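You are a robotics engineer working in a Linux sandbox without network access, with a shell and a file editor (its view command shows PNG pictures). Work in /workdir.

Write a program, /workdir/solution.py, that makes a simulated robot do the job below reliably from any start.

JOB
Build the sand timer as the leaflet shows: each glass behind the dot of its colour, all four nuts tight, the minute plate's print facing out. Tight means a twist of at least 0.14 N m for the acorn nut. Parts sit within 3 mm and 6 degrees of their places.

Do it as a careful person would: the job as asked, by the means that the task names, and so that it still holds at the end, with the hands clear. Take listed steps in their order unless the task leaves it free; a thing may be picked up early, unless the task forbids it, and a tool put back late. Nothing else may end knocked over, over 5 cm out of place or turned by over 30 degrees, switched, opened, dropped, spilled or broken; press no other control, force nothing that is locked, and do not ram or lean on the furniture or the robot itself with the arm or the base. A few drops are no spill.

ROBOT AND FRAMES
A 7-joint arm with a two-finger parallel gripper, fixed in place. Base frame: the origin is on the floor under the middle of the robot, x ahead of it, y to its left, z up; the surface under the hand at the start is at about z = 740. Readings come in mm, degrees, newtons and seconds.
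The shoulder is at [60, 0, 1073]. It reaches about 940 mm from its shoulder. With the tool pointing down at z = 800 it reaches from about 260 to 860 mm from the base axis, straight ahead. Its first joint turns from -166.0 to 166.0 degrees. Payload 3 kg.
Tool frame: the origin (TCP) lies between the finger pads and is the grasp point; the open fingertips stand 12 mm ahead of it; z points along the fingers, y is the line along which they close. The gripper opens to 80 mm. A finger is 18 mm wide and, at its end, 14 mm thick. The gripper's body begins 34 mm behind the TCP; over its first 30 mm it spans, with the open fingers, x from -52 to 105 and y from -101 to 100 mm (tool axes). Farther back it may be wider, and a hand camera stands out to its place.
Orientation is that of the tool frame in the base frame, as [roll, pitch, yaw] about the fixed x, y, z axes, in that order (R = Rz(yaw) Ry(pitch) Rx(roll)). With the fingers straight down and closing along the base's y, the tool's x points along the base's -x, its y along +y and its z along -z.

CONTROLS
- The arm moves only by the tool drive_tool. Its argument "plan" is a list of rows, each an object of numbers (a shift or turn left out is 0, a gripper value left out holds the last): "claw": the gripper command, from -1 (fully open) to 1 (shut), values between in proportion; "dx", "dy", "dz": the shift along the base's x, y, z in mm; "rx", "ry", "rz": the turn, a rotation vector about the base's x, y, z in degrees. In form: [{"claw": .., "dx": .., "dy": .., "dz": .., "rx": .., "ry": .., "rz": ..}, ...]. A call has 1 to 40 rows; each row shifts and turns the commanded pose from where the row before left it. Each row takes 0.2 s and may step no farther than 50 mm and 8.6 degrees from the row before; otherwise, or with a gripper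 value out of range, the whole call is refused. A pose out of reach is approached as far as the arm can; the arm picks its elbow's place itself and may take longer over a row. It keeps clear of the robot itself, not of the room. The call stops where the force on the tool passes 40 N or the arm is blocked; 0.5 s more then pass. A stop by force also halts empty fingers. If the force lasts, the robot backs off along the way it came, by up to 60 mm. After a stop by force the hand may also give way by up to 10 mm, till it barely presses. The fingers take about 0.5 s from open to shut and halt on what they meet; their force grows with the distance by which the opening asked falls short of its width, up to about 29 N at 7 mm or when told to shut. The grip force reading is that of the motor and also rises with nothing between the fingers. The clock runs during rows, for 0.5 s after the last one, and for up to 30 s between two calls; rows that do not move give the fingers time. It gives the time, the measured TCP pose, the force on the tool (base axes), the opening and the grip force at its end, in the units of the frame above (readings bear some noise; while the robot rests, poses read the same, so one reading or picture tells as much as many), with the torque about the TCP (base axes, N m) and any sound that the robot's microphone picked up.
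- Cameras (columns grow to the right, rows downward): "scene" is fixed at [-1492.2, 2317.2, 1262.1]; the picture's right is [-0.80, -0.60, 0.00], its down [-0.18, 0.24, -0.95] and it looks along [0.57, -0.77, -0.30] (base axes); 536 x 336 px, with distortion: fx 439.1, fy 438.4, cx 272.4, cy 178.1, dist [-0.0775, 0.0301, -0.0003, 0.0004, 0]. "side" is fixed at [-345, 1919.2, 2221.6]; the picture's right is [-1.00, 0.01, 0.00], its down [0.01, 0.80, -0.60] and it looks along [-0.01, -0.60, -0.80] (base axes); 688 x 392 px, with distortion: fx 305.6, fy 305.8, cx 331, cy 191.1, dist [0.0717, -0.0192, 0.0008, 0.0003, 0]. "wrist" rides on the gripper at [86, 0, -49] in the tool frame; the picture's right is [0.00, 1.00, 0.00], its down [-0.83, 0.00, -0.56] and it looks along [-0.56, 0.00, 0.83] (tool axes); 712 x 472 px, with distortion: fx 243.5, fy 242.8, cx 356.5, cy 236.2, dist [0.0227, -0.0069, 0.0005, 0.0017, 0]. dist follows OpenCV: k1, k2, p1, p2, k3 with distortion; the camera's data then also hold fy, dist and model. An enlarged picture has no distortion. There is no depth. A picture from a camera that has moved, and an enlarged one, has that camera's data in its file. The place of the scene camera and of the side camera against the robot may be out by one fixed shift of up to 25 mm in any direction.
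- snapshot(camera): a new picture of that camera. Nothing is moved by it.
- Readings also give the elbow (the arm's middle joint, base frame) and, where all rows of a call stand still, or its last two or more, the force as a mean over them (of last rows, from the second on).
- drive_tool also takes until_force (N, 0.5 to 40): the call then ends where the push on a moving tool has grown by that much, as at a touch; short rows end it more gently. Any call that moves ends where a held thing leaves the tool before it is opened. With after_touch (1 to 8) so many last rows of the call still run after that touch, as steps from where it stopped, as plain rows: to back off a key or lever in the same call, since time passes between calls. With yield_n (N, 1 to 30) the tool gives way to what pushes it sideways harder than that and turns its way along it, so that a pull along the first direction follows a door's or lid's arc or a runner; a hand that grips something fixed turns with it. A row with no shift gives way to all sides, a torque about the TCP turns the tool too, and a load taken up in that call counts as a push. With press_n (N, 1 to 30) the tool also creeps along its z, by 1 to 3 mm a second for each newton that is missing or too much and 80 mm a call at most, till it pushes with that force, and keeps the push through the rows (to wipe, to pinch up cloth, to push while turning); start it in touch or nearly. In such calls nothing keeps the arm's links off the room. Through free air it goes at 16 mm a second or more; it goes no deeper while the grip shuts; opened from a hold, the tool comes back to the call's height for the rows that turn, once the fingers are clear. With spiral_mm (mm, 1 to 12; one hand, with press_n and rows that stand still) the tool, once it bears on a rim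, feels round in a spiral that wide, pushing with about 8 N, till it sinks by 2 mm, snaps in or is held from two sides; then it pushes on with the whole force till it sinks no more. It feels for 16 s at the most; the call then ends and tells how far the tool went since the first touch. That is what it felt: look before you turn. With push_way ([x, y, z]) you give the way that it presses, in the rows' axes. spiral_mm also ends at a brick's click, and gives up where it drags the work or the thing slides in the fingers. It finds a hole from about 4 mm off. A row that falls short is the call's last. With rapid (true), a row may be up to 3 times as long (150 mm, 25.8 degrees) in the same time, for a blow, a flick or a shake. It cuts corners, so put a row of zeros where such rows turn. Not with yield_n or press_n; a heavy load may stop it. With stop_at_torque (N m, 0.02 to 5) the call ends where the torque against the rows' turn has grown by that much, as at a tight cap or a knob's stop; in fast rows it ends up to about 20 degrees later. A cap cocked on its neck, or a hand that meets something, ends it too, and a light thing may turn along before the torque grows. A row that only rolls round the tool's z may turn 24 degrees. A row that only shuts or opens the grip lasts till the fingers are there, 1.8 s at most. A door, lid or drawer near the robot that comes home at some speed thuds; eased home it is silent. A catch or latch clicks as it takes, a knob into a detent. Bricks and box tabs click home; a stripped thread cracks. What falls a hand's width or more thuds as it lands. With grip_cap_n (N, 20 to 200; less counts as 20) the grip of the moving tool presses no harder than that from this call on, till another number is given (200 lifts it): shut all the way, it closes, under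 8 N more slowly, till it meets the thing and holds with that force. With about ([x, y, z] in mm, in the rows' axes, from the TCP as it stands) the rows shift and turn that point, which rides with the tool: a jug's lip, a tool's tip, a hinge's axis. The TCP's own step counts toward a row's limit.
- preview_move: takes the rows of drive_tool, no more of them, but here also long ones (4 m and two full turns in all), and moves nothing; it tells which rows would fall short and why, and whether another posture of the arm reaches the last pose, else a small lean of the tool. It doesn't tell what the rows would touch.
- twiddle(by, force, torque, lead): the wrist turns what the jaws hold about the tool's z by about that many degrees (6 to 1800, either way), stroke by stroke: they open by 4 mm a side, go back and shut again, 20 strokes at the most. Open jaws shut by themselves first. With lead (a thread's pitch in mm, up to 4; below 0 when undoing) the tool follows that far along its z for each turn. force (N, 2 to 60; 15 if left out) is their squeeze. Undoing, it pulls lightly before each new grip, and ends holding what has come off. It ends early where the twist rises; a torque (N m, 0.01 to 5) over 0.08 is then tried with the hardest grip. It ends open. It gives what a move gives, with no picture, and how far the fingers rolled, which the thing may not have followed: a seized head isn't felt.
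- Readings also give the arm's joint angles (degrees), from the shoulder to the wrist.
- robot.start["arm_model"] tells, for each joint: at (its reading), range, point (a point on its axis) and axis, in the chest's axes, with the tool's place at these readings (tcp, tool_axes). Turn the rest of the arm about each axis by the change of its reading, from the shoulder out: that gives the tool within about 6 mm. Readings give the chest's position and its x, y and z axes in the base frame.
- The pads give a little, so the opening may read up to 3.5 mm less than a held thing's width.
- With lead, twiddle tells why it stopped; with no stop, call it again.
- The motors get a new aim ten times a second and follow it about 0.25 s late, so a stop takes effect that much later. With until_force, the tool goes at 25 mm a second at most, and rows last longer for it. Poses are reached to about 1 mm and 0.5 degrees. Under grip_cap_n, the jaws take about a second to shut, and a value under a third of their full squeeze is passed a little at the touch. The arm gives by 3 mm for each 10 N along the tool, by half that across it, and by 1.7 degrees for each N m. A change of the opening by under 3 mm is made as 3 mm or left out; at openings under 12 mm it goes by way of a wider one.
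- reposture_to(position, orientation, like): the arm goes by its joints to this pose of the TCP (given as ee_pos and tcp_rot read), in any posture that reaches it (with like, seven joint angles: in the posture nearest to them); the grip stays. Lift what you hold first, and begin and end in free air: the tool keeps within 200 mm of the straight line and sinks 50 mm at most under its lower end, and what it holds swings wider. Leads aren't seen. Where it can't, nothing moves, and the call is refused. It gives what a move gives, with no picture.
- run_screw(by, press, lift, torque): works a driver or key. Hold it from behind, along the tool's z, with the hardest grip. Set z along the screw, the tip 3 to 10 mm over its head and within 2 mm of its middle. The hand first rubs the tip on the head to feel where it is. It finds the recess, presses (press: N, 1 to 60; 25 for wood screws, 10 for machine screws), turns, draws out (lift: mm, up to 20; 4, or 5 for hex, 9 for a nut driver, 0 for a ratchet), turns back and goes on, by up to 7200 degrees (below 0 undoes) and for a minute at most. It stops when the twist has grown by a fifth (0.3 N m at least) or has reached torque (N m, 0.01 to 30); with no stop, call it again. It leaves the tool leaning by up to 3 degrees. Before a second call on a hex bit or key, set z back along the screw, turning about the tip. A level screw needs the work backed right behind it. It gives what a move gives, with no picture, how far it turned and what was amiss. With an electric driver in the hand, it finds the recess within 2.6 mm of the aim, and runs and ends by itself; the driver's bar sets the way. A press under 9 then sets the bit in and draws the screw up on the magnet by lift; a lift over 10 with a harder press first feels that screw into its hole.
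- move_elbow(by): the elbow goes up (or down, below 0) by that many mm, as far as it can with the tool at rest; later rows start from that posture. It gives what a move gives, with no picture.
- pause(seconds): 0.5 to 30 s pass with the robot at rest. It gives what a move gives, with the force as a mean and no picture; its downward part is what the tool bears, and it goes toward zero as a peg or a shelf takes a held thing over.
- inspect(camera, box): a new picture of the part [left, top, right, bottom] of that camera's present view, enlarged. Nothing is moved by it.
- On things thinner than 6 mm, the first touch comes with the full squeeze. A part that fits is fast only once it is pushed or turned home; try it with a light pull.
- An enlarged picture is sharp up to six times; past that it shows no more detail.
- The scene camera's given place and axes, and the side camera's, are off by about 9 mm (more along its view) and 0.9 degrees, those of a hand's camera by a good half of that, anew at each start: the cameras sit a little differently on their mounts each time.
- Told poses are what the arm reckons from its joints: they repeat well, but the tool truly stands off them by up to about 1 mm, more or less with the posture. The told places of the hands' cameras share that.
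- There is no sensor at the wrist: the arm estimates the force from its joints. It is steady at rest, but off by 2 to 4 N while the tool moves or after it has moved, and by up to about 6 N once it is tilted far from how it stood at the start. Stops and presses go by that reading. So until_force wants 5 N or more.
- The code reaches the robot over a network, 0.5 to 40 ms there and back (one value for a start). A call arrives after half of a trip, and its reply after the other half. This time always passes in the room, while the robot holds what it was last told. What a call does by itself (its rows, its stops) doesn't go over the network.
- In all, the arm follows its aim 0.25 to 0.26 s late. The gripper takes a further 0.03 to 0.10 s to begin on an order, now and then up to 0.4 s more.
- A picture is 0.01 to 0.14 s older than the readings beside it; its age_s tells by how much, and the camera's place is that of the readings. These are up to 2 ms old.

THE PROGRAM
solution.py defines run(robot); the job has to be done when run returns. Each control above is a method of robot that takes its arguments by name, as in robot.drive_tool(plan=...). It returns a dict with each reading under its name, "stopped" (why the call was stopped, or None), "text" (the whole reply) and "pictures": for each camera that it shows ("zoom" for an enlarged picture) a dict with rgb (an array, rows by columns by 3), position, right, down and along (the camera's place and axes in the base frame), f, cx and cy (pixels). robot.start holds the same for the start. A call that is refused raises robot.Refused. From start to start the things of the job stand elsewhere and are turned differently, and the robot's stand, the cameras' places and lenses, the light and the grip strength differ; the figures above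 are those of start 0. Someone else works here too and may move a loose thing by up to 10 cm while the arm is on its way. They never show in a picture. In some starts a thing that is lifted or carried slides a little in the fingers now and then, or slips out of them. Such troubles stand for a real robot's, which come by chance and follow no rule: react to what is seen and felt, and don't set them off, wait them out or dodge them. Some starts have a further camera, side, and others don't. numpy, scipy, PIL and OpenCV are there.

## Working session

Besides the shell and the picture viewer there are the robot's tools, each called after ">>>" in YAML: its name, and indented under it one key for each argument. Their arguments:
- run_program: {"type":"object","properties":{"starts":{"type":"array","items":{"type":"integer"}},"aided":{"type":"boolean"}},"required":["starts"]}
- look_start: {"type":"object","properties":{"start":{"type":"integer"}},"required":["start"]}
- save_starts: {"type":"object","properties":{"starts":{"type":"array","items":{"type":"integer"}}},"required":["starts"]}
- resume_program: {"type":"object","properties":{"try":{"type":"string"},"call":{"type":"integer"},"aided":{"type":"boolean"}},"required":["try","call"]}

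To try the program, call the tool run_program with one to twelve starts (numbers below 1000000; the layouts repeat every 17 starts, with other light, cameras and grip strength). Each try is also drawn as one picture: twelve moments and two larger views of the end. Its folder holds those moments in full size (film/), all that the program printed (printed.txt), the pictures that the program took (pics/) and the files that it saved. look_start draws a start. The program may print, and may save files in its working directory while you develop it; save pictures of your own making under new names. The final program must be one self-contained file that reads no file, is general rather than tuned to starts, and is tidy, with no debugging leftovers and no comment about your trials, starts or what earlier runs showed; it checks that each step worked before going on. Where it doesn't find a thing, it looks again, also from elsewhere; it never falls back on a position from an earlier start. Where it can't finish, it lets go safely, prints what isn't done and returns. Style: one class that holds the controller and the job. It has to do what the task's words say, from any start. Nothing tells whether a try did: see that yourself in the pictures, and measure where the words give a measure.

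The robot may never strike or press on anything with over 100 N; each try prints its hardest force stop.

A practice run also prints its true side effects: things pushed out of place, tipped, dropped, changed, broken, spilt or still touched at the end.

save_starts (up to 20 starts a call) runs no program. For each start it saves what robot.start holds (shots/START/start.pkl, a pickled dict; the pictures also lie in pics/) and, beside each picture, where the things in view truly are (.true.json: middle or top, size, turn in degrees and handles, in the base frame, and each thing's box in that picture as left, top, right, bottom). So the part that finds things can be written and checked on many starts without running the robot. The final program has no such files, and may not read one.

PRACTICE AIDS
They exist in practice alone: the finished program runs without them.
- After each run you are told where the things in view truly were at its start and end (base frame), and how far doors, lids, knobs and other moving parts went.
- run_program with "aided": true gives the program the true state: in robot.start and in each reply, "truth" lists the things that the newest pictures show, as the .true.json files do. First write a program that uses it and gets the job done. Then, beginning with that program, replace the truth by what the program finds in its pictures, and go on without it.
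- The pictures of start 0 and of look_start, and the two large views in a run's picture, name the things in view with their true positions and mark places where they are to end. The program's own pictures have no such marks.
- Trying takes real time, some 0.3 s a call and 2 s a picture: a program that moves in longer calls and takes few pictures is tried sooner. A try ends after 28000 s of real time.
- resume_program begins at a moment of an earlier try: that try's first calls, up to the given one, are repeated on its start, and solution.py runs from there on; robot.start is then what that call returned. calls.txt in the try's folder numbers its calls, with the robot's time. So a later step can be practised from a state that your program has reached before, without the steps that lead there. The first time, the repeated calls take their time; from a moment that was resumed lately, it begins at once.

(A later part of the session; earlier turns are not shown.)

```bash
cd /workdir && sed -n 300,520p src/f_scene.py; cat src/g_arm.py
```

```text
    shifts = grid_shifts(1, 1 / 10, guess[:3, :2].T * [[14], [10]])
    pose = max((search(near, plate_edges, guess @ turn(z=a), shifts, 1.5) for a in range(-8, 9, 2)), key=lambda entry: entry[1])[0]
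    return settle(near, "plate", pose, LEVEL)


def pale_mask(view, table, area, leaflet):
    """The pixels that show something of the plate's colour over an area of the table, other than the leaflet."""
    masked = SimpleNamespace(**vars(view))
    hide(masked, [] if leaflet is None else [apply(leaflet, LEAFLET_CORNERS * 1.04)])
    mask = morph(coloured(view, "ivory", "steel") & ~masked.hidden, cv2.MORPH_OPEN, 5)
    cells = (cast(view, np.argwhere(mask)[:, ::-1], table)[:, :2] - MAP[:2, 2]) / CELL
    mask[mask] = area[tuple(np.clip(cells, 0, np.subtract(CELLS, 1)).astype(int).T[::-1])]
    return mask


def pale_clouds(views, table, area, leaflet):
    """Clouds of points, up to the timer's height, that are pale in two views or more and seen through in none."""
    masks = [pale_mask(view, table, area, leaflet) for view in views]
    voxels = [(sum(flatten(view, mask, height) for view, mask in zip(views, masks)) > 1.5) & area & ~seen_through(views, height)
              for height in table + np.arange(2, 165, CELL)]
    labels, _ = ndimage.label(voxels, np.ones((3, 3, 3)))
    cells, labels = np.argwhere(labels)[:, ::-1], labels[labels > 0]
    points = np.c_[cell_points(cells[:, :2]), table + 2 + CELL * cells[:, 2]]
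    sizes = np.bincount(labels, minlength=1)
    return [points[labels == label] for label in np.argsort(-sizes)[:5] if sizes[label] > 60]


def locate_fallen_plate(views, cloud):
    """The plate in any pose, from a cloud of points round it."""
    middle = cloud.mean(0)
    along = np.linalg.svd(cloud - middle, full_matrices=False)[2][0]
    axis = shift(*middle) @ turn(z=heading(along)) @ turn(y=-np.degrees(np.arcsin(along[2])))
    near = sorted(crop(views, middle, 100, len(views)), key=lambda view: -pale_at(view, cloud).sum())[:3]
    shifts = corners(range(-32, 33, 4), *[range(-9, 10, 3)] * 2) @ axis[:3, :3].T
    guesses = [search(near, fallen_plate_edges, axis @ turn(x=roll) @ shift(z=-16), shifts, 3) for roll in range(0, 180, 15)]
    guesses.sort(key=lambda entry: -entry[1])
    rough = (refine(near, fallen_plate_edges, pose, 3 * np.eye(6), (5, 3, 2)) for pose, _ in guesses[:4])
    return best_of(settle(near, "plate", pose, np.eye(6)) for pose in rough)


def find_plate(views, table, area, leaflet, last):
    """The plate, standing in its block or fallen, if it is found and its print's side is known from sight or its last pose."""
    outlines = oblongs(area & ~seen_through(views, table + 8), (70, 145), (28, 64))
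    if last is not None:
        outlines.append(shift(*last[:2, 3]) @ turn(z=heading(last[:3, 0])))
    found = distinct(locate_standing_plate(views, shift(z=table + 5) @ pose) for pose in outlines)
    found = found or distinct(locate_fallen_plate(views, cloud) for cloud in pale_clouds(views, table, area, leaflet))
    for plate in found[:1]:
        plate.colour, plate.pose = "ivory", orient_plate(views, plate.pose, plate.pose if last is None else last)
        if last is not None or dots_seen(views, plate.pose) > 0 or dots_seen(views, plate.pose @ turn(z=180)) < 0:
            return plate
    return None


def peaks(scores, least, spacing, most):
    """The places of the highest cells of a map."""
    scores, found = scores.copy(), []
    while len(found) < most and scores.max() > least:
        cell = np.unravel_index(scores.argmax(), scores.shape)[::-1]
        found.append(cell_points(np.array(cell)))
        cv2.circle(scores, tuple(map(int, cell)), int(spacing / CELL), 0, -1)
    return found


def spots(scores, radius):
    """How much each cell of a map stands out as the middle of a round spot."""
    inner, outer = (int(2 * r / CELL) | 1 for r in (0.7 * radius, radius + 10))
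    ring = cv2.circle(np.zeros((outer + 2, outer + 2), np.float32), (outer // 2 + 1,) * 2, outer // 2, 1)
    return cv2.blur(scores, (inner, inner)) - cv2.filter2D(scores, -1, ring / ring.sum())


def oblongs(mask, lengths, widths):
    """The poses of the patches of a map that have a given size."""
    shapes = [oblong(patch) for size in (5, 11) for patch in patches(morph(mask, cv2.MORPH_OPEN, size))]
    return [pose for pose, length, width in shapes if lengths[0] < length < lengths[1] and widths[0] < width < widths[1]]


def distinct(parts):
    """The parts that pass for real, best first, and one for each place."""
    kept = []
    for part in sorted(parts, key=lambda part: -part.score):
        if part.score > LEAST_SCORE[part.kind] and all(np.linalg.norm(middle_of(part) - middle_of(other)) > 18 for other in kept):
            kept.append(part)
    return kept


def find_turned(views, table, area, kind, colour, count):
    """At most so many turned parts of one kind and colour within an area of the map."""
    height, radius = HEIGHTS[kind], RADII[kind]
    low = votes(views, table + 12, colour) * (area & ~seen_through(views, table + 12))
    if kind == "spindle":
        wood = np.minimum(votes(views, table + 60, colour), votes(views, table + 88, colour))
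        seeds = peaks(cv2.blur(wood, (3, 3)) * (area & ~seen_through(views, table + 88)), 0.45, 20, 30)
    elif kind == "glass":
        seeds = peaks(spots(votes(views, table + 28, colour), 15) * (area & ~seen_through(views, table + 28)), 0.25, 20, 3)
    else:
        seeds = peaks(spots(low, radius) * area, 0.25, 20, 14)
    found = [locate_standing(views, kind, seed, 15 if height > 50 else 8, table) for seed in seeds]
    sure = [part for part in distinct(found) if part.score > SURE_SCORE[kind]]
    if len(sure) < count:
        if height > 50:
            seeds = [cell_points(patch).mean(0) for patch in patches(low > 0.5) if 25 < len(patch) < 350]
        seeds = [seed for seed in seeds if all(np.linalg.norm(seed - part.pose[:2, 3]) > 25 for part in sure)]
        found += [locate_fallen(views, kind, seed, 24 if height > 50 else 8, table) for seed in seeds[:8]]
    return distinct(found)[:count]


def find_parts(views, table, area, wanted):
    """The loose parts other than the plate within an area of the map, given a list of the kinds and colours wanted."""
    parts = []
    for kind, colour in dict.fromkeys(wanted):
        if kind == "top":
            outlines = oblongs(area & morph(votes(views, table + 20, colour) > 0.5, cv2.MORPH_CLOSE, 7), (150, 230), (50, 125))
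            found = distinct(locate_top(views, shift(z=table) @ pose) for pose in outlines)[:1]
        else:
            found = find_turned(views, table, area, kind, colour, wanted.count((kind, colour)))
        for part in found:
            part.colour = colour
        parts += found
    return parts


def relocate(view, part, reach, table):
    """A loose part as a view shows it, within reach of where it was."""
    if part.kind in PROFILES and not is_upright(part) and HEIGHTS[part.kind] < 50:
        return locate_fallen([view], part.kind, middle_of(part), reach, foot_of(part.kind, part.pose))
    if part.kind in PROFILES and is_upright(part) and part.pose[2, 3] < table + 10:
        found = locate_standing([view], part.kind, part.pose[:3, 3], reach, table)
        found.pose[:3, :3] = part.pose[:3, :3]
        return found
    edges, turns = edges_of(part.kind, part.pose), (-3, 0, 3) if part.kind in ("top", "plate") else (-8, -4, 0, 4, 8)
    guesses = [search([view], edges, nudge(part.pose, [0, 0, 0, 0, 0, a]), grid_shifts(reach, 1.5), 1.5) for a in turns]
    freedom = np.eye(6) if part.kind == "top" else LEVEL * [[1], [1], [3]]
    return settle([view], part.kind, max(guesses, key=lambda entry: entry[1])[0], freedom)


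def by_edges(kind, hold):
    """Whether a held part is the plate, pinched across its width."""
    return kind == "plate" and abs(hold[1, 2]) > 0.7


def locate_held(view, kind, tool, hold):
    """The pose of a held part as a view shows it, also where it has slid or swung in the fingers."""
    edges, (across, closing, along) = EDGES[kind], tool[:3, :3].T
    freedom, rolls, trust = np.eye(6), (0, -5, 5), 0.05
    if by_edges(kind, hold):
        edges = fallen_plate_edges
    elif kind == "plate":
        freedom, rolls, trust = LEVEL * [[1], [1], [0.3]], (0,), 0.15
    swings = [tool @ shift(z=PAD) @ turn(roll, a) @ shift(z=-PAD) @ hold for roll in rolls for a in range(-24, 25, 4)]
    guesses = [search([view], edges, pose, grid_shifts(9, 1.5, np.array([across, along])), 1.5) for pose in swings]
    guesses.sort(key=lambda entry: -entry[1])
    poses = [refine([view], edges, pose, freedom) for pose in [tool @ hold] + [pose for pose, _ in guesses[:4]]]
    scores = [match([view], edges, pose, 0.5) for pose in poses]
    scores[0] += trust
    pose = poses[np.argmax(scores)]
    if HEIGHTS[kind] > 50 and angle_between(pose[:3, 2], (tool @ hold)[:3, 2]) < 1.6:
        # The pads square a tall part more truly than a picture can show.
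        pose = shift(*apply(pose, [0, 0, 60]) - apply(tool @ hold, [0, 0, 60])) @ tool @ hold
        pose = refine([view], edges, pose, np.eye(6)[:3], (0.6, 0.4, 0.4))
    return pose


def bright_strip(view, pose):
    """Where, along a pose's y, a view shows the middle of a bright strip, 3 mm wide, that runs along its x."""
    across = np.arange(-8, 8.1, 0.2)
    pixels = project(view, apply(pose, corners(np.arange(-10, 11), across, (0,))))[0].reshape(-1, len(across), 2)
    light = sample(view.rgb, pixels).min(2).mean(0)
    return across[np.convolve(light, np.ones(15), "same").argmax()]


def locate_fitted(view, kind, place, shifts):
    """How far a part sits from its place, searching over some shifts; None if the view doesn't show it there."""
    pose = refine([view], EDGES[kind], search([view], EDGES[kind], place, shifts, 0.7)[0], np.eye(6)[:3])
    return pose[:3, 3] - place[:3, 3] if match([view], EDGES[kind], pose, 0.5) > (0.6 if kind == "nut" else 0.4) else None


def plate_in_slot(end, out):
    """The plate's pose on the base with one end so far out over the slot's rim and the other on the slot's floor."""
    pitch = np.degrees(np.arcsin(SLOT_DEPTH / (130 - out)))
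    return shift(end * SLOT_END, SLOT_Y, DECK) @ turn(y=-end * pitch) @ shift(x=end * (out - 65))


def locate_in_slot(view, base):
    """The plate in the base's slot: its score, the end that stands out (0 for neither), how far, and its top's sway in y."""
    floor = shift(0, SLOT_Y, DECK - SLOT_DEPTH)
    cases = [(0, 0, floor)] + [(end, out, plate_in_slot(end, out)) for end in (-1, 1) for out in range(0, 60, 3)]
    along, across = base[:3, :2].T
    freedom = [[*along, 0, 0, 0], [*across / 3, 0, 0, 0], [0, 0, 0, *along], [0, 0, 0, 0, 0, 0.3]]
    fits = []
    for end, out, pose in cases:
        leaning = [base @ floor @ turn(x=lean) @ inverse(floor) @ pose for lean in range(-8, 9, 2)]
        pose = max(leaning, key=lambda pose: match([view], plate_edges, pose, 1.0))
        pose = refine([view], plate_edges, pose, freedom, (1.0, 0.6, 0.4))
        fits.append(SimpleNamespace(score=match([view], plate_edges, pose, 0.5), end=end, out=out,
                                    sway=apply(inverse(base) @ pose, [0, 0, HEIGHTS["plate"]])[1] - SLOT_Y))
    return best_of(fits)


def find_fixtures(covered, parts, table):
    """Points over the low things that are no loose parts: the racks, the plate's block and whatever else is there."""
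    for part in parts:
        if part.pose[2, 3] < table + {"top": 17, "plate": 0}.get(part.kind, 3) or not is_upright(part):
            covered = covered & ~morph(cells_within(apply(part.pose, np.vstack(SOLIDS[part.kind]))), cv2.MORPH_DILATE, 5)
    points = cell_points(2 * np.argwhere(morph(covered, cv2.MORPH_OPEN, 5)[::2, ::2])[:, ::-1])
    return np.c_[points, np.full(len(points), table + 16)]


def find_walls(outline):
    """The table's edges other than the one toward the robot, as inward normals and offsets: walls may stand there."""
    normals = unit(np.roll(outline, -1, 0) - outline)[:, 1::-1] * [-1, 1]
    return sorted(zip(normals, (normals * outline[:, :2]).sum(1)), key=lambda wall: wall[1])[:3]

# ---------------------------------------------------------------- the arm

DOWN = np.diag([-1.0, 1.0, -1.0, 1.0])


def read_arm(start):
    """The arm's kinematic model, moved into the base frame."""
    model = start["arm_model"]
    chest = shift(*start["chest position"])
    chest[:3, :3] = np.transpose(start["chest axes"])
    axes = unit(np.array(model["axis"]) @ chest[:3, :3].T)
    tool = shift(*model["tcp"])
    tool[:3, :3] = Rotation.from_matrix(np.transpose(model["tool_axes"])).as_matrix()
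    return SimpleNamespace(at=np.array(model["at"]), limits=np.array(model["range"]).T, axes=axes,
                           crosses=np.array([np.cross(np.eye(3), axis) for axis in axes]),
                           points=apply(chest, model["point"]), tool=chest @ tool)


def forward(arm, joints):
    """For rows of joint angles: the tool's poses, and each joint's axis and a point on it."""
    angles = np.radians(joints - arm.at)[..., None, None]
    turns = np.eye(3) + np.sin(angles) * arm.crosses + (1 - np.cos(angles)) * (arm.crosses @ arm.crosses)
    links = np.tile(np.eye(4), joints.shape + (1, 1))
    links[..., :3, :3] = turns
    links[..., :3, 3] = arm.points - (turns @ arm.points[..., None])[..., 0]
    for i in range(1, 7):
        links[:, i] = links[:, i - 1] @ links[:, i]
    axes = (links[..., :3, :3] @ arm.axes[..., None])[..., 0]
    points = (links[..., :3, :3] @ arm.points[..., None])[..., 0] + links[..., :3, 3]
    return links[:, 6] @ arm.tool, axes, points


def solve_arm(arm, poses, joints, rounds, upright=0.0):
    """Joint angles that reach the poses, found from a guess, and whether each does so within the joints' ranges.

    With upright above zero the elbow is drawn to stand over the line from the shoulder to the wrist.
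    """
    joints = np.array(joints, float)
    for _ in range(rounds):
        tool, axes, points = forward(arm, joints)
        rotation = Rotation.from_matrix(poses[:, :3, :3] @ tool[:, :3, :3].transpose(0, 2, 1)).as_rotvec()
        error = np.c_[(poses[:, :3, 3] - tool[:, :3, 3]) / 400, rotation]
        slopes = np.concatenate([np.cross(axes, tool[:, None, :3, 3] - points) / 400, axes], 2)
        damping = (1e-4 + 0.05 * (error ** 2).sum(1))[:, None, None] * np.eye(6)
        solver = slopes @ np.linalg.inv(slopes.transpose(0, 2, 1) @ slopes + damping)
        pull = -upright * np.radians(joints) * [0, 0, 1, 0, 0.1, 0, 0]
        error -= (pull[:, None] @ slopes)[:, 0]
        joints += np.clip(np.degrees(pull + (solver @ error[..., None])[..., 0]), -25, 25)
        joints[:, 3] = np.maximum(joints[:, 3], 31)
    tool = forward(arm, joints)[0]
    reached = (np.abs(tool - poses)[:, :3].reshape(-1, 12) < np.tile([0.01, 0.01, 0.01, 1.0], 3)).all(1)
    return joints, reached & ((joints > arm.limits[0] + 2) & (joints < arm.limits[1] - 2)).all(1)


def postures(arm, poses):
    """The usual posture, elbow up, for each of some tool poses, and whether it is in reach."""
    poses = np.asarray(poses)
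    joints = np.tile([0.0, 25, 0, 105, 0, 50, 0], (len(poses), 1))
    joints[:, 0] = heading((poses[:, :3, 3] - 200 * poses[:, :3, 2] - arm.points[0]).T)
    tool = forward(arm, joints)[0]
    relative = tool[:, :3, :3].transpose(0, 2, 1) @ poses[:, :3, :3]
    joints[:, 6] = np.degrees(np.arctan2(relative[:, 1, 0] - relative[:, 0, 1], relative[:, 0, 0] + relative[:, 1, 1]))
    joints = solve_arm(arm, poses, joints, 16, upright=0.5)[0]
    middle = arm.limits[:, 6].mean()
    joints[:, 6] = (joints[:, 6] - middle + 180) % 360 - 180 + middle
    return solve_arm(arm, poses, joints, 6)
```

```bash
cd /workdir && cat src/h_plan.py
```

```text
# ---------------------------------------------------------------- planning

WIDTHS = {"seat": 30, "glass": 20, "cap": 27, "spindle": 18, "top": 50, "nut": 22, "plate": 3}
# How high over its foot the fingertips take a standing part, and how far from its foot they take a lying one.
TIPS = {"seat": 11, "glass": 82, "cap": 7, "spindle": 82, "top": 1.5, "nut": 2, "plate": 20}
GRIP_POINTS = {"seat": 12, "glass": 88, "cap": 9, "spindle": 89, "nut": 9.5}
PAD = 3.3
CARRY_HEIGHT, GATE_HEIGHT, GATE_RADII = 50, 300.0, (400.0, 560.0)
YAWS = range(0, 360, 10)


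def grid(xs, ys, z, spacing=6):
    return corners(*(np.linspace(*ends, 2 + int(np.ptp(ends) / spacing)) for ends in (xs, ys)), (z,))


def cloud(kind):
    """Points that cover a part's surface."""
    if kind == "plate":
        return np.vstack([grid((-65, 65), (-1.5, 1.5), z) for z in (0, 16, 32)])
    if kind == "top":
        return np.vstack([grid(*np.c_[solid.min(0), solid.max(0)][:2], 12) for solid in SOLIDS[kind]])
    levels = np.linspace(HEIGHTS[kind], 0, 2 + int(HEIGHTS[kind] / 8))
    return np.vstack([circle_edge(0, 0, level, max(2, *(r for r, z in PROFILES[kind] if z >= level - 2)), 6)[:, :3]
                      for level in levels])


CLOUDS = {kind: cloud(kind) for kind in WIDTHS}
BASE_CLOUD = np.vstack([grid((-105, 105), (-70, 46), DECK, 8)]
                       + [circle_edge(x, y, z, 2.9)[::2, :3] for x, y in RODS for z in np.arange(ROD_TIP, DECK, -10)])
LEAFLET_CLOUD = apply(turn(x=90 - LEAFLET_LEAN), grid((-LEAFLET_WIDTH / 2, LEAFLET_WIDTH / 2), (0, LEAFLET_LENGTH + 6), 2, 12))
PEG_CLOUD = corners((-3, 3), (-3, 3), (12, 22, 32, 42))


def pointing(yaw, tilt=0.0):
    """The tool's turn with the camera's side toward a heading; a tilt above zero leans the hand away from that side."""
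    return turn(z=yaw + 180) @ DOWN @ turn(y=tilt)


def pinch(tips, yaw, tilt):
    """The tool's pose with the pads' middle over the origin and the fingertips at a height."""
    reach = 8.9 * np.cos(np.radians(tilt)) + 9.2 * abs(np.sin(np.radians(tilt)))
    return shift(z=tips + reach) @ pointing(yaw, tilt) @ shift(z=-PAD)


def opening(kind):
    return WIDTHS[kind] + (20 if kind in ("top", "plate") else 14)


def grasps(part):
    """Groups of tool poses that take a part, the plainest first; within a group it sits alike in the fingers."""
    kind, pose, tips = part.kind, part.pose, TIPS[part.kind]
    if kind == "plate":
        return [[pose @ turn(z=end) @ shift(z=5) @ turn(x=side * roll) @ shift(x=-59) @ pinch(tips - 5, 0, tilt)]
                for roll in (0, 5, 9, 13) for tilt in (25, 15, 35) for end in (0, 180) for side in (-1, 1)[:2 if roll else 1]]
    if kind == "top":
        return [[pose @ turn(z=end) @ shift(x=x) @ pinch(tips, 0, tilt) for end in (0, 180)]
                for x in (0, -15, 15, -28, 28) for tilt in (0, 15, -15, 30)]
    if is_upright(part):
        high = 16 if kind == "cap" else max(tips, 8)
        stances = [(tips, tilt) for tilt in (0, -10, 10, 20, -20, 30, 40, 50)] + [(high, 55)]
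        return [[pose @ pinch(tips, yaw, tilt) for yaw in range(0, 360, 10 if tilt < 30 else 5)] for tips, tilt in stances]
    if pose[2, 2] < -0.9:
        head = pose @ shift(z=HEIGHTS[kind]) @ turn(x=180)
        return [[head @ pinch(max(1.5, HEIGHTS[kind] - 19), yaw, tilt) for yaw in YAWS] for tilt in (50, 0, 25)]
    point, floor = apply(pose, [0, 0, GRIP_POINTS[kind]]), foot_of(kind, pose)
    below, tips = shift(*point[:2], floor) @ turn(z=heading(pose[:3, 2])), max(1.3, point[2] - floor - 11)
    return [[below @ pinch(tips, yaw, tilt)] for yaw, tilt in ((180, 50), (0, -25), (180, 0), (0, 0), (180, 25))]


def snatches(part):
    """Tool poses, each a group of its own, that take a fallen part by its middle at any angle, just to move it."""
    tall, middle, floor = HEIGHTS[part.kind] > 50, middle_of(part), foot_of(part.kind, part.pose)
    below, tips = shift(*middle[:2], floor) @ turn(z=heading(part.pose[:3, 2])), max(1.3, middle[2] - floor - 11)
    skews = (0, 22, -22, 45, -45) if tall else (90, -90, 68, -68, 45, -45, 22, -22)
    return [[below @ pinch(tips, side + skew, tilt)] for skew in skews for side in (0, 180)
            for tilt in ((0, 25, -25) if tall else (0, 25, -25, 50))]


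def edge_pinches(plate):
    """Tool poses, each a group of its own, that take the plate across its width if it lies about flat."""
    flat = plate.pose @ shift(z=16) @ turn(x=np.copysign(90, -plate.pose[2, 1])) @ shift(z=-1.5)
    return [[flat @ shift(x=x) @ pinch(2, yaw, tilt)] for tilt in (0, 20, -20) for x in (0, -20, 20, -40, 40)
            for yaw in (0, 180) if flat[2, 2] > 0.9]


def sidestep(kind, pose, hold):
    """The shift by which the open hand gets clear to rise: none, unless a finger is under the plate."""
    return 20 * pose[:3, 2] * (kind == "plate" and pose[2, 2] < 0.8 and not by_edges(kind, hold))


def width_of(kind, hold):
    return HEIGHTS[kind] if by_edges(kind, hold) else WIDTHS[kind]


def hold_of(part, tool):
    """A part's pose in the tool's frame once the pads have centred it and, as far as they can, squared it."""
    local = inverse(tool) @ part.pose
    if HEIGHTS[part.kind] < 50 and abs(local[1, 2]) > 0.3:
        return shift(y=-apply(local, [0, 0, HEIGHTS[part.kind] / 2])[1]) @ local
    along = ([0, 0, PAD] - local[:3, 3]) @ local[:3, 2]
    x, _, z = apply(local, [0, 0, along])
    reverse = part.kind == "plate" and local[1, 1] < 0
    return shift(x, 0, z) @ turn(y=heading(local[[2, 0], 2])) @ turn(z=180 * reverse) @ shift(z=-along)


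def held_end(hold):
    """The end by which the plate is held: 1 or -1 along its x."""
    return np.sign(inverse(hold)[0, 3])


def wall_room(scene, points):
    """How far points lie inside the walls."""
    return np.min([points[..., :2] @ normal - offset for normal, offset in scene.walls], axis=0)


def room(scene, poses, solids):
    """For each tool pose, how far some convex solids that ride with the tool keep from the scene's points and walls."""
    vertices = np.vstack(solids)
    span = np.linalg.norm(vertices, axis=1).max() + 30
    near = scene.points[((scene.points > poses[:, :3, 3].min(0) - span) & (scene.points < poses[:, :3, 3].max(0) + span)).all(1)]
    planes = [np.unique(ConvexHull(solid).equations.round(3), axis=0) for solid in solids]
    result = []
    for pose in poses:
        local = (near - pose[:3, 3]) @ pose[:3, :3]
        local = local[((local > vertices.min(0) - 30) & (local < vertices.max(0) + 30)).all(1)]
        gaps = [(local @ faces[:, :3].T + faces[:, 3]).max(1).min(initial=30) for faces in planes]
        result.append(min(*gaps, wall_room(scene, apply(pose, vertices)).min()))
    return np.array(result)


def lowest(scene, poses, solids):
    """For each tool pose, how far some solids that ride with the tool keep above the table."""
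    return (poses[:, 2, :3] @ np.vstack(solids).T).min(1) + poses[:, 2, 3] - scene.table


def comfort(arm, scene, poses, gap):
    """How roomy and easy each tool pose is; minus infinity where it is blocked or out of reach."""
    poses = np.asarray(poses)
    joints, reached = postures(arm, poses)
    reached &= (np.abs(joints - arm.limits[:, None]) > 3.5 + scene.spare).all((0, 2)) & (lowest(scene, poses, fingers(gap)) > 0)
    merits = np.full(len(poses), -np.inf)
    if reached.any():
        poses, joints = poses[reached], joints[reached]
        elbow, wrist = forward(arm, joints)[2][:, [3, 5]].transpose(1, 0, 2)
        links = [np.minimum(np.minimum(wall_room(scene, middle), middle[:, 2] - scene.table), scene.tree.query(middle)[0]) - 65
                 for middle in (wrist, wrist + 100 * unit(elbow - wrist))]
        body = np.min([room(scene, poses, BODY), lowest(scene, poses, BODY), *links], axis=0)
        tips = room(scene, poses, fingers(gap))
        strain = 0.3 * np.maximum(0, 55 - joints[:, 3]) + 0.01 * np.abs(joints[:, 6] - arm.limits[:, 6].mean())
        merit = 5 * np.log(np.clip(body, 1, 20) * np.clip(tips, 1, 10) / 200) - strain
        merits[reached] = np.where((body > 1 + scene.spare) & (tips > scene.spare), merit, -np.inf)
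    return merits


def between(start, goal, spacing):
    step = difference(start, goal)
    return [nudge(start, step * share) for share in np.linspace(0, 1, 2 + int(np.linalg.norm(step[:3]) / spacing))]


def gate_of(arm, table, pose):
    """The pose, high up and near the robot, from which the arm may swing freely."""
    outward = pose[:2, 3] - arm.points[0, :2]
    place = arm.points[0, :2] + unit(outward) * np.clip(np.linalg.norm(outward), *GATE_RADII)
    hang = -(np.vstack(BODY) @ pose[2, :3]).min()
    return shift(*place - pose[:2, 3], table + GATE_HEIGHT + max(0, hang - 35) - pose[2, 3]) @ pose


def route(arm, scene, poses, gap, load, aside=(0, 0, 0)):
    """The best way from a gate to one of some tool poses, straight down at the end, with a load and room to step aside."""
    poses = np.reshape(poses, (-1, 4, 4))
    merits = comfort(arm, scene, poses, gap) if len(poses) else np.zeros(0)
    for index in np.argsort(-merits)[:min(8, np.isfinite(merits).sum())]:
        pose, gate = poses[index], gate_of(arm, scene.table, poses[index])
        foot = lowest(scene, pose[None], fingers(gap) + [load])[0]
        for lift in dict.fromkeys(max(45, height - foot) for height in (175, 140, 105, 70)):
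            lifted = shift(z=lift) @ pose
            up, across = between(pose, lifted, 20), between(lifted, gate, 30)
            merit = comfort(arm, scene, [*up, *shift(*aside) @ up, *across], gap).min()
            if np.isfinite(merit) and room(scene, np.array(across), [load]).min() > 4.5 + scene.spare:
                return SimpleNamespace(pose=pose, lifted=lifted, gate=gate, merit=merit)
    return None


def low_path(arm, scene, joints, start, goal, gap, load):
    """Tool poses that bring a load straight from one pose to another, as low as it safely can go; None if that is blocked."""
    change = postures(arm, [goal])[0][0] - joints
    shares = np.linspace(0, 1, 2 + int(max(np.linalg.norm((goal - start)[:2, 3]) / 25, np.abs(change).max() / 7)))[:, None]
    poses = forward(arm, joints + shares * change)[0]
    poses[:, :3, 3] = start[:3, 3] + shares * (goal - start)[:3, 3]
    poses[0], poses[-1] = start, goal
    feet, needs = lowest(scene, poses, fingers(gap) + [load]), np.full(len(poses), np.inf)
    unwalled = SimpleNamespace(points=scene.points, walls=[(np.zeros(2), -np.inf)])
    for height in range(CARRY_HEIGHT, 240, 15):
        rest = np.flatnonzero(np.isinf(needs))
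        if len(rest):
            raised = np.array([shift(z=height - feet[i]) @ poses[i] for i in rest])
            clear = (room(unwalled, raised, BODY + fingers(gap) + [load]) > 12) & np.isfinite(comfort(arm, scene, raised, gap))
            needs[rest[clear]] = height
    if np.isinf(needs).any():
        return None
    needs = np.maximum(needs, np.maximum(np.r_[feet[0], needs[:-1]], np.r_[needs[1:], feet[-1]]))
    heights = np.minimum(np.maximum.accumulate(needs), np.maximum.accumulate(needs[::-1])[::-1])
    path = [shift(z=rise) @ pose for rise, pose in zip(heights - feet, poses)]
    passed = np.array([pose for pair in zip(path, path[1:]) for pose in between(*pair, 12)])
    return path + [goal] if np.isfinite(comfort(arm, scene, passed, gap)).all() and room(scene, passed, [load]).min() > 4.5 else None


def load_of(kind, hold):
    """The corners of the box round a held part, in the tool's frame."""
    vertices = np.vstack(SOLIDS[kind])
    return apply(hold, corners(*np.c_[vertices.min(0), vertices.max(0)]))


def route_to(arm, scene, kind, hold, goals):
    """The best way to bring a held part to one of some poses."""
    return route(arm, scene, [goal @ inverse(hold) for goal in goals], width_of(kind, hold) + 10, load_of(kind, hold))


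def transfer(arm, scene, part, groups, gap, goals):
    """The best way to one of some grasps of a part from which it can be brought to a pose that goals gives for its hold."""
    best = None
    for rank, group in enumerate(groups):
        cost, hold = 6 * rank / len(groups), hold_of(part, group[0])
        if best and best.merit > -4 - cost:
            break
        taking = route(arm, scene, group, gap, load_of(part.kind, hold), sidestep(part.kind, part.pose, hold))
        putting = taking and route_to(arm, scene, part.kind, hold, goals(hold))
        if putting:
            taking.part, taking.gap, taking.merit = part, gap, taking.merit + putting.merit - cost
            best = taking if not best or taking.merit > best.merit else best
    return best


def free_spots(arm, scene, radius):
    """Places on the table, within easy reach and clear for some radius, that have the most room round them."""
    places = np.array([arm.points[0] * [1, 1, 0] + apply(turn(z=a), [r, 0, scene.table])
                       for r in range(380, 700, 30) for a in range(-120, 121, 4)])
    places = places[scene.area[tuple(np.round((places[:, :2] - MAP[:2, 2]) / CELL).astype(int).T[::-1])]]
    low, high = (KDTree(scene.points[scene.points[:, 2] > scene.table + z, :2]).query(places[:, :2])[0] for z in (0, 45))
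    scores = np.minimum(low, radius + 50) + np.minimum(np.minimum(high, wall_room(scene, places)), 200) / 3
    found = []
    for index in np.argsort(-scores):
        if len(found) < 5 and low[index] > radius and all(np.linalg.norm(places[index] - other) > 90 for other in found):
            found.append(places[index])
    return found


def standing_rests(arm, scene, kind):
    """Lists of poses in which to leave a part on the table: upright, and then leaning so that it stands up."""
    spots = free_spots(arm, scene, 115 if kind == "top" else 45)
    return [[resting(kind, spot, yaw, side) for spot in spots for yaw in range(0, 360, 30) for side in {-lean, lean}]
            for lean in ((0, 15, 28, 39) if kind in ("seat", "cap", "nut") else (0,))]


def lying_rests(arm, scene, kind):
    """Lists of poses in which to leave a part lying on the table, first those in which it is easy to stand up."""
    spots = free_spots(arm, scene, 45 + HEIGHTS[kind] / 4) if kind != "top" else []
    if not spots:
        return []
    poses = [resting(kind, spot, yaw, lean) for spot in spots for yaw in range(0, 360, 20) for lean in (-90, 90)]
    merits = comfort(arm, scene, [grasps(SimpleNamespace(kind=kind, pose=pose))[0][0] for pose in poses], opening(kind))
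    return [[pose for pose, merit in zip(poses, merits) if merit > merits.max() - 3],
            [resting(kind, spot, yaw, lean) for spot in spots for yaw in range(0, 360, 30) for lean in (-105, 105)]]


def rests_on_top(arm, scene, base, side, grips):
    """Poses across the timer's top, with one side up, in which the plate can well be taken by one of some grips."""
    poses = [base @ shift(x, y, TOP_SEAT + 13.5) @ turn(z=yaw + skew) @ turn(x=90 * side) @ shift(z=-16)
             for x in (-38, -28, 28, 38) for y in (-12, 12) for yaw in (90, 270) for skew in (0, -15, 15, -30, 30)]
    ways = [route(arm, scene, pose @ grips, opening("plate"), FINGER[0], sidestep("plate", pose, DOWN)) for pose in poses]
    merits = np.array([way.merit if way else -np.inf for way in ways])
    return [pose for pose, merit in zip(poses, merits) if merit > merits.max() - 2]


def dragging(arm, scene, plate):
    """The way to where the shut fingertips press on the fallen plate, with a pull that draws it to where it can be pinched."""
    foot, middle = foot_of("plate", plate.pose), middle_of(plate)
    lying = shift(*middle[:2]) @ turn(z=heading(plate.pose[:3, 0]))
    shape = [corners((-65, 65), (-16, 16), (foot + 3, foot + 40))]
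    least = min(3, room(scene, lying[None], shape)[0]) - 1
    pulls = [shift(*apply(turn(z=a), [distance, 0, 0])) for distance in (50, 80, 120, 160) for a in range(0, 360, 20)]
    pulls = [pull for pull in pulls if room(scene, np.array(between(lying, pull @ lying, 8)), shape).min() > least]
    merits = [comfort(arm, scene, [pull @ lying @ pinch(scene.table + 2, yaw, 0) for yaw in (0, 180)], 60).max()
              - 0.03 * np.linalg.norm(pull[:3, 3]) for pull in pulls]
    for index in np.argsort(merits)[::-1][:min(10, np.isfinite(merits).sum())]:
        for x in (0, -25, 25, -50, 50):
            presses = np.array([shift(*apply(plate.pose, [x, 0, 16])) @ pinch(2, yaw, tilt)
                                for yaw in range(0, 360, 15) for tilt in (0, 20, -20, 40)])
            presses = presses[np.isfinite(comfort(arm, scene, pulls[index] @ presses, 0))]
            way = route(arm, scene, presses, 0, FINGER[0])
            if way and np.isfinite(comfort(arm, scene, between(way.pose, pulls[index] @ way.pose, 15), 0)).all():
                way.pull = pulls[index]
                return way
    return None


def push_poses(end, x):
    """Tool poses on the base with the outside of a wide open finger in the slot's line at x, facing the middle."""
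    stances = (90, 20), (90, 30), (90, 14), (-90, -20), (-90, -14)
    return np.array([shift(x + end * 54.2, SLOT_Y) @ pinch(37, yaw, tilt) for yaw, tilt in stances])


def come_to_rest(kind, pose):
    """The pose in which a part settles, upright or lying, from where it is let go."""
    spot = [*apply(pose, [0, 0, HEIGHTS[kind] / 2])[:2], foot_of(kind, pose)]
    if kind == "plate":
        return pose
    if pose[2, 2] > 0.7:
        return resting(kind, spot, heading(pose[:3, 0]), 0)
    return resting(kind, spot, heading(pose[:3, 2]), 90)
```

```bash
cd /workdir && sed -n 1,400p src/i_job.py
```

```text
# ---------------------------------------------------------------- the job

TABLE = 740.0
NUT_TORQUE, NUT_PITCH, NUT_START = 0.2, 1.0, 5.3
# The leaflet's steps: the kind of part, its colour, its foot's place on the base, and how far it slides in.
STEPS = ([("seat", "wood", (x, 0, 14), 8) for x in POCKETS]
         + [("glass", None, (x, 0, 19.5), 14.5) for x in POCKETS]
         + [("cap", "steel", (x, 0, 102.5), 12) for x in POCKETS]
         + [("spindle", "wood", (x, y, DECK), ROD_TIP - DECK) for x, y in RODS]
         + [("top", "walnut", (0, 0, TOP_SEAT), ROD_TIP - TOP_SEAT)]
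         + [("nut", "yellow", (x, y, TOP_SEAT + 11.7), 1.5) for x, y in RODS]
         + [("plate", "ivory", (0, SLOT_Y, DECK - SLOT_DEPTH), SLOT_DEPTH + 1)])
# The path of the plate's leading corner: how far beside the slot, and how high over the deck.
WEAVE = (4, 1.5), (4, -1), (-4, -2), (4, -3), (-3, -4), (2, -5), (-2, -6), (1.5, -6.8), (-1.5, -7.5), (0, -8)
TRIAL_OFFSETS = (0, 0), (0, 0), (1.2, 0), (-1.2, 0), (0, 1.2), (0, -1.2), (1, 1), (-1, -1), (1, -1), (-1, 1)
TILES = [(x, y, x + 360, y + 240) for x in (0, 352) for y in (0, 232)]


def camera_pose(picture):
    pose = shift(*picture["position"])
    pose[:3, :3] = Rotation.from_matrix(np.c_[picture["right"], picture["down"], picture["along"]]).as_matrix()
    return pose


def rows_between(start, goal, step):
    change = difference(start, goal)
    count = int(np.ceil(max(np.linalg.norm(change[:3]) / step, np.linalg.norm(change[3:]) / 8, 1e-6)))
    return [dict(zip(("dx", "dy", "dz", "rx", "ry", "rz"), (change / count).tolist()))] * count


class TimerBuilder:
    """Controls the arm and its camera, keeps track of the table, and works through the leaflet.

    A step that goes wrong raises RuntimeError; the hand then backs out and the job goes on from what is known.
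    """

    def __init__(self, robot):
        self.robot, self.arm = robot, read_arm(robot.start)
        self.read(robot.start)
        self.aim, self.exit_height = self.tool, None
        picture = robot.start["pictures"]["wrist"]
        self.focal, self.centre = picture["f"], np.array([picture["cx"], picture["cy"]])
        self.size, self.tint = np.array(picture["rgb"].shape[1::-1]), table_tint(picture["rgb"])
        self.mount, self.correction = inverse(self.tool) @ camera_pose(picture), np.eye(4)
        self.table, self.bearing = TABLE, None
        self.base = self.leaflet = self.held = self.walls = self.area = self.fixtures = self.last_plate = None
        self.surveyed, self.loose, self.pegs = False, [], []
        self.steps = [SimpleNamespace(kind=kind, colour=colour, pose=shift(*place), entry=entry,
                                      placed=False, tight=False, done=False) for kind, colour, place, entry in STEPS]

    # -------- moving

    def read(self, reading):
        self.reading, self.gap = reading, reading["finger_gap"]
        self.tool = shift(*reading["ee_pos"])
        self.tool[:3, :3] = Rotation.from_euler("xyz", reading["tcp_rot"], degrees=True).as_matrix()

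    def command(self, control, goal, **arguments):
        """Runs a control that is to end at a goal, and tells whether it got there."""
        self.read(control(**arguments))
        self.aim = self.tool if self.reading["stopped"] or goal is None else goal
        if self.held and self.held.kind == "plate":
            self.last_plate = self.tool @ self.held.hold
        if self.held and self.gap < 1:
            kind, self.held, self.surveyed = self.held.kind, None, False
            raise RuntimeError(f"the {kind} has slipped out of the fingers")
        return not self.reading["stopped"]

    def drive(self, rows, goal, **options):
        for first in range(0, len(rows), 40):
            if not self.command(self.robot.drive_tool, goal, plan=rows[first:first + 40], **options):
                return False
        return True

    def move(self, *goals, step=45, gap=None):
        """Goes through free air to each goal in turn, in straight lines."""
        rows = [] if gap is None else [{"claw": 1 - gap / 40}]
        for start, goal in zip((self.aim,) + goals, goals):
            rows += rows_between(start, goal, step) + [{"dx": 0}]
        if not self.drive(rows, goals[-1]):
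            raise RuntimeError(f"a move was stopped: {self.reading['stopped']}")

    def feel(self, goal, step=1.5, force=6):
        """Goes toward a goal till the tool touches something, and tells whether it did."""
        return not self.drive(rows_between(self.aim, goal, step), goal, until_force=force)

    def grip(self, gap):
        self.drive([{"claw": 1 - gap / 40}], self.aim)

    def fly(self, goal, splits=2):
        """Swings the arm from one high pose to another."""
        joints = postures(self.arm, [goal])[0][0]
        turns = Rotation.from_matrix(goal[:3, :3]).as_euler("xyz", degrees=True)
        try:
            if not self.command(self.robot.reposture_to, goal, position=goal[:3, 3].tolist(),
                                orientation=turns.tolist(), like=joints.tolist()):
                raise RuntimeError(f"a swing was stopped: {self.reading['stopped']}")
        except self.robot.Refused:
            if not splits:
                raise
            halfway = forward(self.arm, (joints[None] + self.reading["joint angles"]) / 2)[0][0]
            self.fly(gate_of(self.arm, self.table, halfway), splits - 1)
            self.fly(goal, splits - 1)

    def enter(self, way, gap=None):
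        """Goes by a way's gate to the pose straight over its end."""
        self.leave()
        self.fly(way.gate)
        self.exit_height = way.lifted[2, 3]
        self.move(way.lifted, gap=gap)

    def carry(self, way, goal):
        """Brings the held part to a pose over a way's end: low and straight, or by the gates where that is blocked."""
        path = None
        if self.exit_height is not None:
            path = low_path(self.arm, self.scene(), np.array(self.reading["joint angles"]), self.aim, goal,
                            self.gap, load_of(self.held.kind, self.held.hold))
        if path:
            self.move(path[0])
            self.exit_height = max(self.exit_height, way.lifted[2, 3])
            if not self.drive([row for pair in zip(path, path[1:]) for row in rows_between(*pair, 40)], goal):
                raise RuntimeError(f"a move was stopped: {self.reading['stopped']}")
            self.exit_height = way.lifted[2, 3]
        else:
            self.enter(way)
            self.move(goal)

    def leave(self):
        """Backs straight up out of the work, and on to its gate."""
        if self.exit_height is not None:
            lifted = shift(z=max(0, self.exit_height - self.aim[2, 3])) @ self.aim
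            self.move(lifted, gate_of(self.arm, self.table, lifted))
            self.exit_height = None

    # -------- looking

    def view(self, boxes):
        pictures = [self.robot.inspect(camera="wrist", box=[int(v) for v in box])["pictures"]["zoom"] for box in boxes]
        rgb, focal, centre = stitch(pictures)
        view = SimpleNamespace(rgb=np.nan_to_num(rgb).round().astype(np.uint8), hidden=np.isnan(rgb[..., 0]), focal=focal,
                               centre=centre, pose=camera_pose(pictures[0]) @ self.correction, table=self.tint)
        hide_hand(view, self.tool, self.gap, 6 if self.base is None else 1)
        return view

    def look(self, points, margin):
        """An enlarged view of some points and what lies within a margin of them."""
        camera = SimpleNamespace(pose=self.tool @ self.mount @ self.correction, focal=self.focal, centre=self.centre)
        pixels = np.clip(project(camera, points[:, None] + margin * np.r_[np.eye(3), -np.eye(3)])[0].reshape(-1, 2), 0, self.size)
        half = np.clip((np.ptp(pixels, axis=0) / self.size).max(), 1 / 6, 1) * self.size / 2
        middle = np.clip((pixels.min(0) + pixels.max(0)) / 2, half, self.size - half)
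        return self.view([(*middle - half, *middle + half)])

    def hide_held(self, view):
        if self.held:
            hide(view, [apply(self.tool @ self.held.hold, solid) for solid in SOLIDS[self.held.kind]])
        return view

    def tour(self, stations, look):
        """What look gives at each of some high tool poses that is in reach."""
        self.leave()
        views = []
        for station, reached in zip(stations, postures(self.arm, stations)[1]):
            if reached:
                self.fly(station)
                self.move(station)
                views.append(look())
        return views

    def panorama(self, near, far):
        """Views of the table from stations at some angles to its middle, near the robot and far from it."""
        stations = ([turn(z=self.bearing + a) @ shift(420, 0, self.table + 310) @ pointing(180) for a in near]
                    + [turn(z=self.bearing + a) @ shift(660, 0, self.table + 260) @ pointing(0, 30) for a in far])
        return self.tour(stations, lambda: self.view(TILES))

    def face_table(self):
        """Finds the heading in which the table lies."""
        views = [self.view([(0, 0, *self.size)])]
        for _ in range(2):
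            places = cell_points(np.argwhere(seen_through(views, self.table))[:, ::-1])
            places = places[np.linalg.norm(places, axis=1) < 560]
            self.bearing = heading(unit(places).mean(0) if len(places) else self.tool[:2, 3])
            views += self.panorama([0], [])

    def calibrate_on_base(self, views):
        """Finds the base, and by it how the camera truly sits on the hand; the views are set right to suit."""
        base, colours = find_base(views, self.table)
        if base is None:
            raise RuntimeError("the base was not found")
        stations = [shift(*base[:2, 3], self.table + z) @ pointing(heading(base[:3, 3]) + yaw, tilt) @ shift(x=back)
                    for yaw, tilt, z, back in ((0, 25, 260, 0), (75, 10, 200, 20), (180, 0, 250, 70), (250, 15, 210, 10))]
        close = self.tour(stations, lambda: self.look(apply(base, BASE_CLOUD[BASE_CLOUD[:, 2] == DECK]), 8))
        correction, base, misfit = calibrate(close + crop(views, base[:3, 3] + [0, 0, 50], 135, 6), base)
        if misfit > 2:
            raise RuntimeError("the views of the base do not agree")
        self.correction, self.base, self.table = correction, base, base[2, 3]
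        for view in views:
            view.pose = view.pose @ correction
        for step, colour in zip([step for step in self.steps if step.kind == "glass"], colours):
            step.colour = colour

    def survey(self):
        """Looks over the whole table for the parts still wanted, and again from elsewhere if some are missing."""
        self.grip(0)
        if self.bearing is None:
            self.face_table()
        play = np.random.uniform(-6, 6) if self.area is not None else 0
        views = self.panorama(np.array([-30, 0, 30]) + play, np.array([27, 0, -24]) + play)
        if self.base is None:
            self.calibrate_on_base(views)
        else:
            self.find_base_again(views)
        if not self.take_stock(views):
            self.take_stock(views + self.panorama([-15, 15], [40, 13, -12]))
        self.surveyed = True

    def take_stock(self, views):
        """Maps the table from some views, and tells whether all parts were found."""
        bare = seen_through(views, self.table + 3)
        outline = find_table(bare)
        self.walls, self.area = find_walls(outline), morph(cells_within(outline), cv2.MORPH_ERODE, 15)
        leaflet = find_leaflet(views, self.table, self.area & ~bare)
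        self.leaflet = self.leaflet if leaflet is None else leaflet
        if self.leaflet is not None:
            self.area &= ~cells_within(apply(self.leaflet, corners((-215, 215), (-3, 300), (0,))))
        area = self.area & ~cells_within(apply(self.base, BASE_CLOUD))
        wanted = [(step.kind, step.colour) for step in self.steps if not step.placed]
        self.loose = find_parts(views, self.table, area, [want for want in wanted if want[0] != "plate"])
        plate = find_plate(views, self.table, self.area, self.leaflet, self.last_plate) if not self.steps[-1].placed else None
        if plate:
            self.loose.append(plate)
            self.last_plate = plate.pose
        self.pegs += [apply(part.pose, PEG_CLOUD) for part in self.loose
                      if part.kind == "spindle" and is_upright(part) and part.pose[2, 3] > self.table + 4]
        self.fixtures = find_fixtures(area & ~bare, self.loose, self.table)
        return len(self.loose) == len(wanted) and self.leaflet is not None

    def fit_base(self, views, guess, reach):
        """The base's pose within reach of a guess, and its match."""
        edges, guess = timer_edges([step for step in self.steps if step.placed]), shift(z=self.table - guess[2, 3]) @ guess
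        guesses = [search(views, edges, guess @ turn(z=a), grid_shifts(reach, 1.5), 1.5) for a in (0, -2, 2, -4, 4)]
        pose = max(guesses, key=lambda entry: entry[1])[0]
        pose = refine(views, edges, pose, np.eye(6)[[0, 1, 2, 5]], (2, 1.5, 1, 0.6, 0.4, 0.4))
        return pose, match(views, edges, pose, 0.5)

    def find_base_again(self, views):
        for guess in (self.base, None):
            guess = find_base(views, self.table)[0] if guess is None else guess
            if guess is not None:
                pose, score = self.fit_base(crop(views, guess[:3, 3], 135), guess, 12)
                if score > 0.55:
                    self.base = pose
                    return
        raise RuntimeError("the base was not found again")

    def sight_base(self, reach):
        """Sets the base's pose right from where the hand is."""
        shapes = [BASE_CLOUD[BASE_CLOUD[:, 2] == DECK]] + [apply(step.pose, CLOUDS["top"]) for step in self.steps
                                                           if step.placed and step.kind == "top"]
        view = self.hide_held(self.look(apply(self.base, np.vstack(shapes)), reach))
        pose, score = self.fit_base([view], self.base, reach)
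        if score < 0.5:
            self.surveyed = False
            raise RuntimeError("the base is not where it was")
        self.base = pose

    def sight_rod(self, step):
        """Sets the base's place right by the end of the rod that a nut is to go on."""
        rod = self.base @ shift(*step.pose[:2, 3])
        views = [self.hide_held(self.look(apply(rod, [[0, 0, ROD_TIP]]), 12))]
        pose = refine(views, tip_edges, search(views, tip_edges, rod, grid_shifts(1.2, 0.2), 0.2)[0], LEVEL[:2], (0.3, 0.2))
        if match(views, tip_edges, pose, 0.2) > 0.6:
            self.base = pose @ inverse(rod) @ self.base

    def sight(self, part, reach):
        """Sets a loose part's pose right from where the hand is, and tells whether it is turned as was thought."""
        found = relocate(self.look(apply(part.pose, CLOUDS[part.kind]), reach + 8), part, reach, self.table)
        if found.score < 0.5:
            self.surveyed = False
            raise RuntimeError(f"the {part.kind} is not where it was")
        turned = np.linalg.norm(difference(part.pose, found.pose)[3:])
        part.pose = found.pose
        return turned < 15

    def sight_held(self):
        """Sets right how the held part sits in the fingers."""
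        part = self.held
        view = self.look(apply(self.tool @ part.hold, CLOUDS[part.kind]), 10)
        part.hold = inverse(self.tool) @ locate_held(view, part.kind, self.tool, part.hold)

    def sight_edge(self):
        """How far the held plate's free end is seen to be turned aside in the fingers."""
        pose = self.tool @ self.held.hold @ shift(-20 * held_end(self.held.hold), 0, HEIGHTS["plate"])
        return bright_strip(self.look(pose[None, :3, 3], 12), pose)

    def sight_fitted(self, step):
        """How far a part is seen to sit from its place on the base, from where the hand is; None if it isn't there."""
        place = self.base @ step.pose
        shifts = grid_shifts(4, 1, np.eye(3)) + [0, 0, 3] if step.kind == "nut" else np.zeros((1, 3))
        return locate_fitted(self.look(apply(place, CLOUDS[step.kind]), 10), step.kind, place, shifts)

    def sight_plate(self):
        """Looks at the timer's front, to see how the plate sits in its slot."""
        scene = self.scene()
        stations = ([self.base @ shift(0, SLOT_Y - ahead, 175) @ pointing(yaw) for yaw in range(-150, -29, 30)] for ahead in (60, 25, -10))
        way = next(filter(None, (route(self.arm, scene, poses, 80, FINGER[0]) for poses in stations)), None)
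        if not way:
            raise RuntimeError("the timer's front can't be looked at")
        self.enter(way, 80)
        self.sight_base(12)
        return locate_in_slot(self.look(apply(self.base, corners((-125, 125), (SLOT_Y,), (DECK, 60))), 5), self.base)

    # -------- planning

    def scene(self, without=(), timer=True):
        """What the hand has to keep clear of; a plan made with the hand empty keeps some room to spare."""
        clouds = [self.fixtures, *self.pegs] + [apply(part.pose, CLOUDS[part.kind]) for part in self.loose
                                                if all(part is not other for other in without)]
        if self.leaflet is not None:
            clouds.append(apply(self.leaflet, LEAFLET_CLOUD))
        if timer:
            clouds.append(apply(self.base, BASE_CLOUD))
            clouds += [apply(self.base @ step.pose, CLOUDS[step.kind]) for step in self.steps[:-1] if step.placed]
        points = np.vstack(clouds)
        return SimpleNamespace(points=points, tree=KDTree(points), walls=self.walls, table=self.table, area=self.area,
                               spare=0.0 if self.held else 1.5)

    def due(self):
        """The steps that the leaflet allows next."""
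        left = [step for step in self.steps if not step.done]
        return [step for step in left if step.kind == left[0].kind]

    def steps_for(self, part):
        return [step for step in self.due() if (step.kind, step.colour) == (part.kind, part.colour)]

    def goals(self, part, hold):
        """The poses on the base to which a part may be brought next, given how it is held."""
        steps = self.steps_for(part)
        if part.kind == "plate":
            end = held_end(hold)
            poses = [plate_in_slot(end, out) for out in (36, 44, 50) if steps and hold[2, 2] < -0.5 and self.push_way(end, out)]
            return [self.base @ pose @ turn(y=-0.7 * end) for pose in poses]
        if hold[2, 2] > -0.85:
            return []
        if part.kind == "nut":
            squared = (np.abs(apply(hold, [[0, 0, 0], [0, 0, 28]]) - [[0, 0, 14], [0, 0, -14]]) < [2, 2, 3.5]).all()
            return [self.base @ shift(z=NUT_START) @ step.pose @ turn(z=a) for step in steps for a in YAWS if squared]
        return [self.base @ step.pose @ turn(z=a) for step in steps for a in ((0, 180) if part.kind == "top" else YAWS)]

    def push_way(self, end, out):
        """The way to where a finger can push the plate home from so far out."""
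        scene = self.scene(self.wanted())
        homes, starts = (self.base @ push_poses(end, end * x) for x in (SLOT_END - 3, SLOT_END + out + 8))
        merits = comfort(self.arm, scene, homes, 80)
        return route(self.arm, scene, starts[merits > merits.max() - 4], 80, FINGER[0])

    def plate_rests(self, plate, pose, scene):
        """Poses on the timer's top for the plate, which lies in some pose, from which it can go on to its slot."""
        grips = [grip for grip, in grasps(SimpleNamespace(kind="plate", pose=np.eye(4)))[:6]
                 if route_to(self.arm, scene, "plate", inverse(grip), self.goals(plate, inverse(grip)))]
        return rests_on_top(self.arm, scene, self.base, np.sign(pose[2, 1]), grips) if grips else []

    def plan_fitting(self, part, without=()):
        return transfer(self.arm, self.scene([part, *without]), part, grasps(part), opening(part.kind),
                        lambda hold: self.goals(part, hold))

    def plan_moving(self, part, without=()):
        """A way to take a part so that it can be left upright on a free spot, or at least where it is easier to take anew."""
        scene, gap = self.scene([part, *without]), opening(part.kind)
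        if part.kind == "plate":
            pinches = edge_pinches(part)
            rests = self.plate_rests(part, part.pose, scene) if pinches else []
            return transfer(self.arm, scene, part, pinches, HEIGHTS["plate"] + 16, lambda hold: rests)
        options = [(grasps(part), gap, poses) for poses in standing_rests(self.arm, scene, part.kind)]
        if not is_upright(part):
            for groups, gap in (grasps(part), gap), (snatches(part), 80 if HEIGHTS[part.kind] > 50 else 50):
                options += [(groups, gap, poses) for poses in lying_rests(self.arm, scene, part.kind)]
        plans = (transfer(self.arm, scene, part, groups, gap, lambda hold: poses) for groups, gap, poses in options)
        return next(filter(None, plans), None)

    def wanted(self):
        return sorted(filter(self.steps_for, self.loose), key=lambda part: np.linalg.norm(part.pose[:2, 3]))

    def plan_next(self, without=()):
        """A way to take a part that is due: for its place on the base, or else for a spot from where it can go there."""
        plans = [self.plan_fitting(part, without) for part in self.wanted() if is_upright(part) or part.kind == "plate"]
        if any(plans):
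            return max(filter(None, plans), key=lambda plan: plan.merit)
        for part in self.wanted():
            trials = [SimpleNamespace(**{**vars(part), "pose": shift(*spot)})
                      for spot in free_spots(self.arm, self.scene([part, *without]), 45)[:1]]
            if part.kind == "plate" or trials and self.plan_fitting(trials[0], [part, *without]):
                plan = self.plan_moving(part, without)
                if plan:
                    return plan
        return None

    def plan_clearing(self):
        """A way to take a loose part that blocks the next step."""
```

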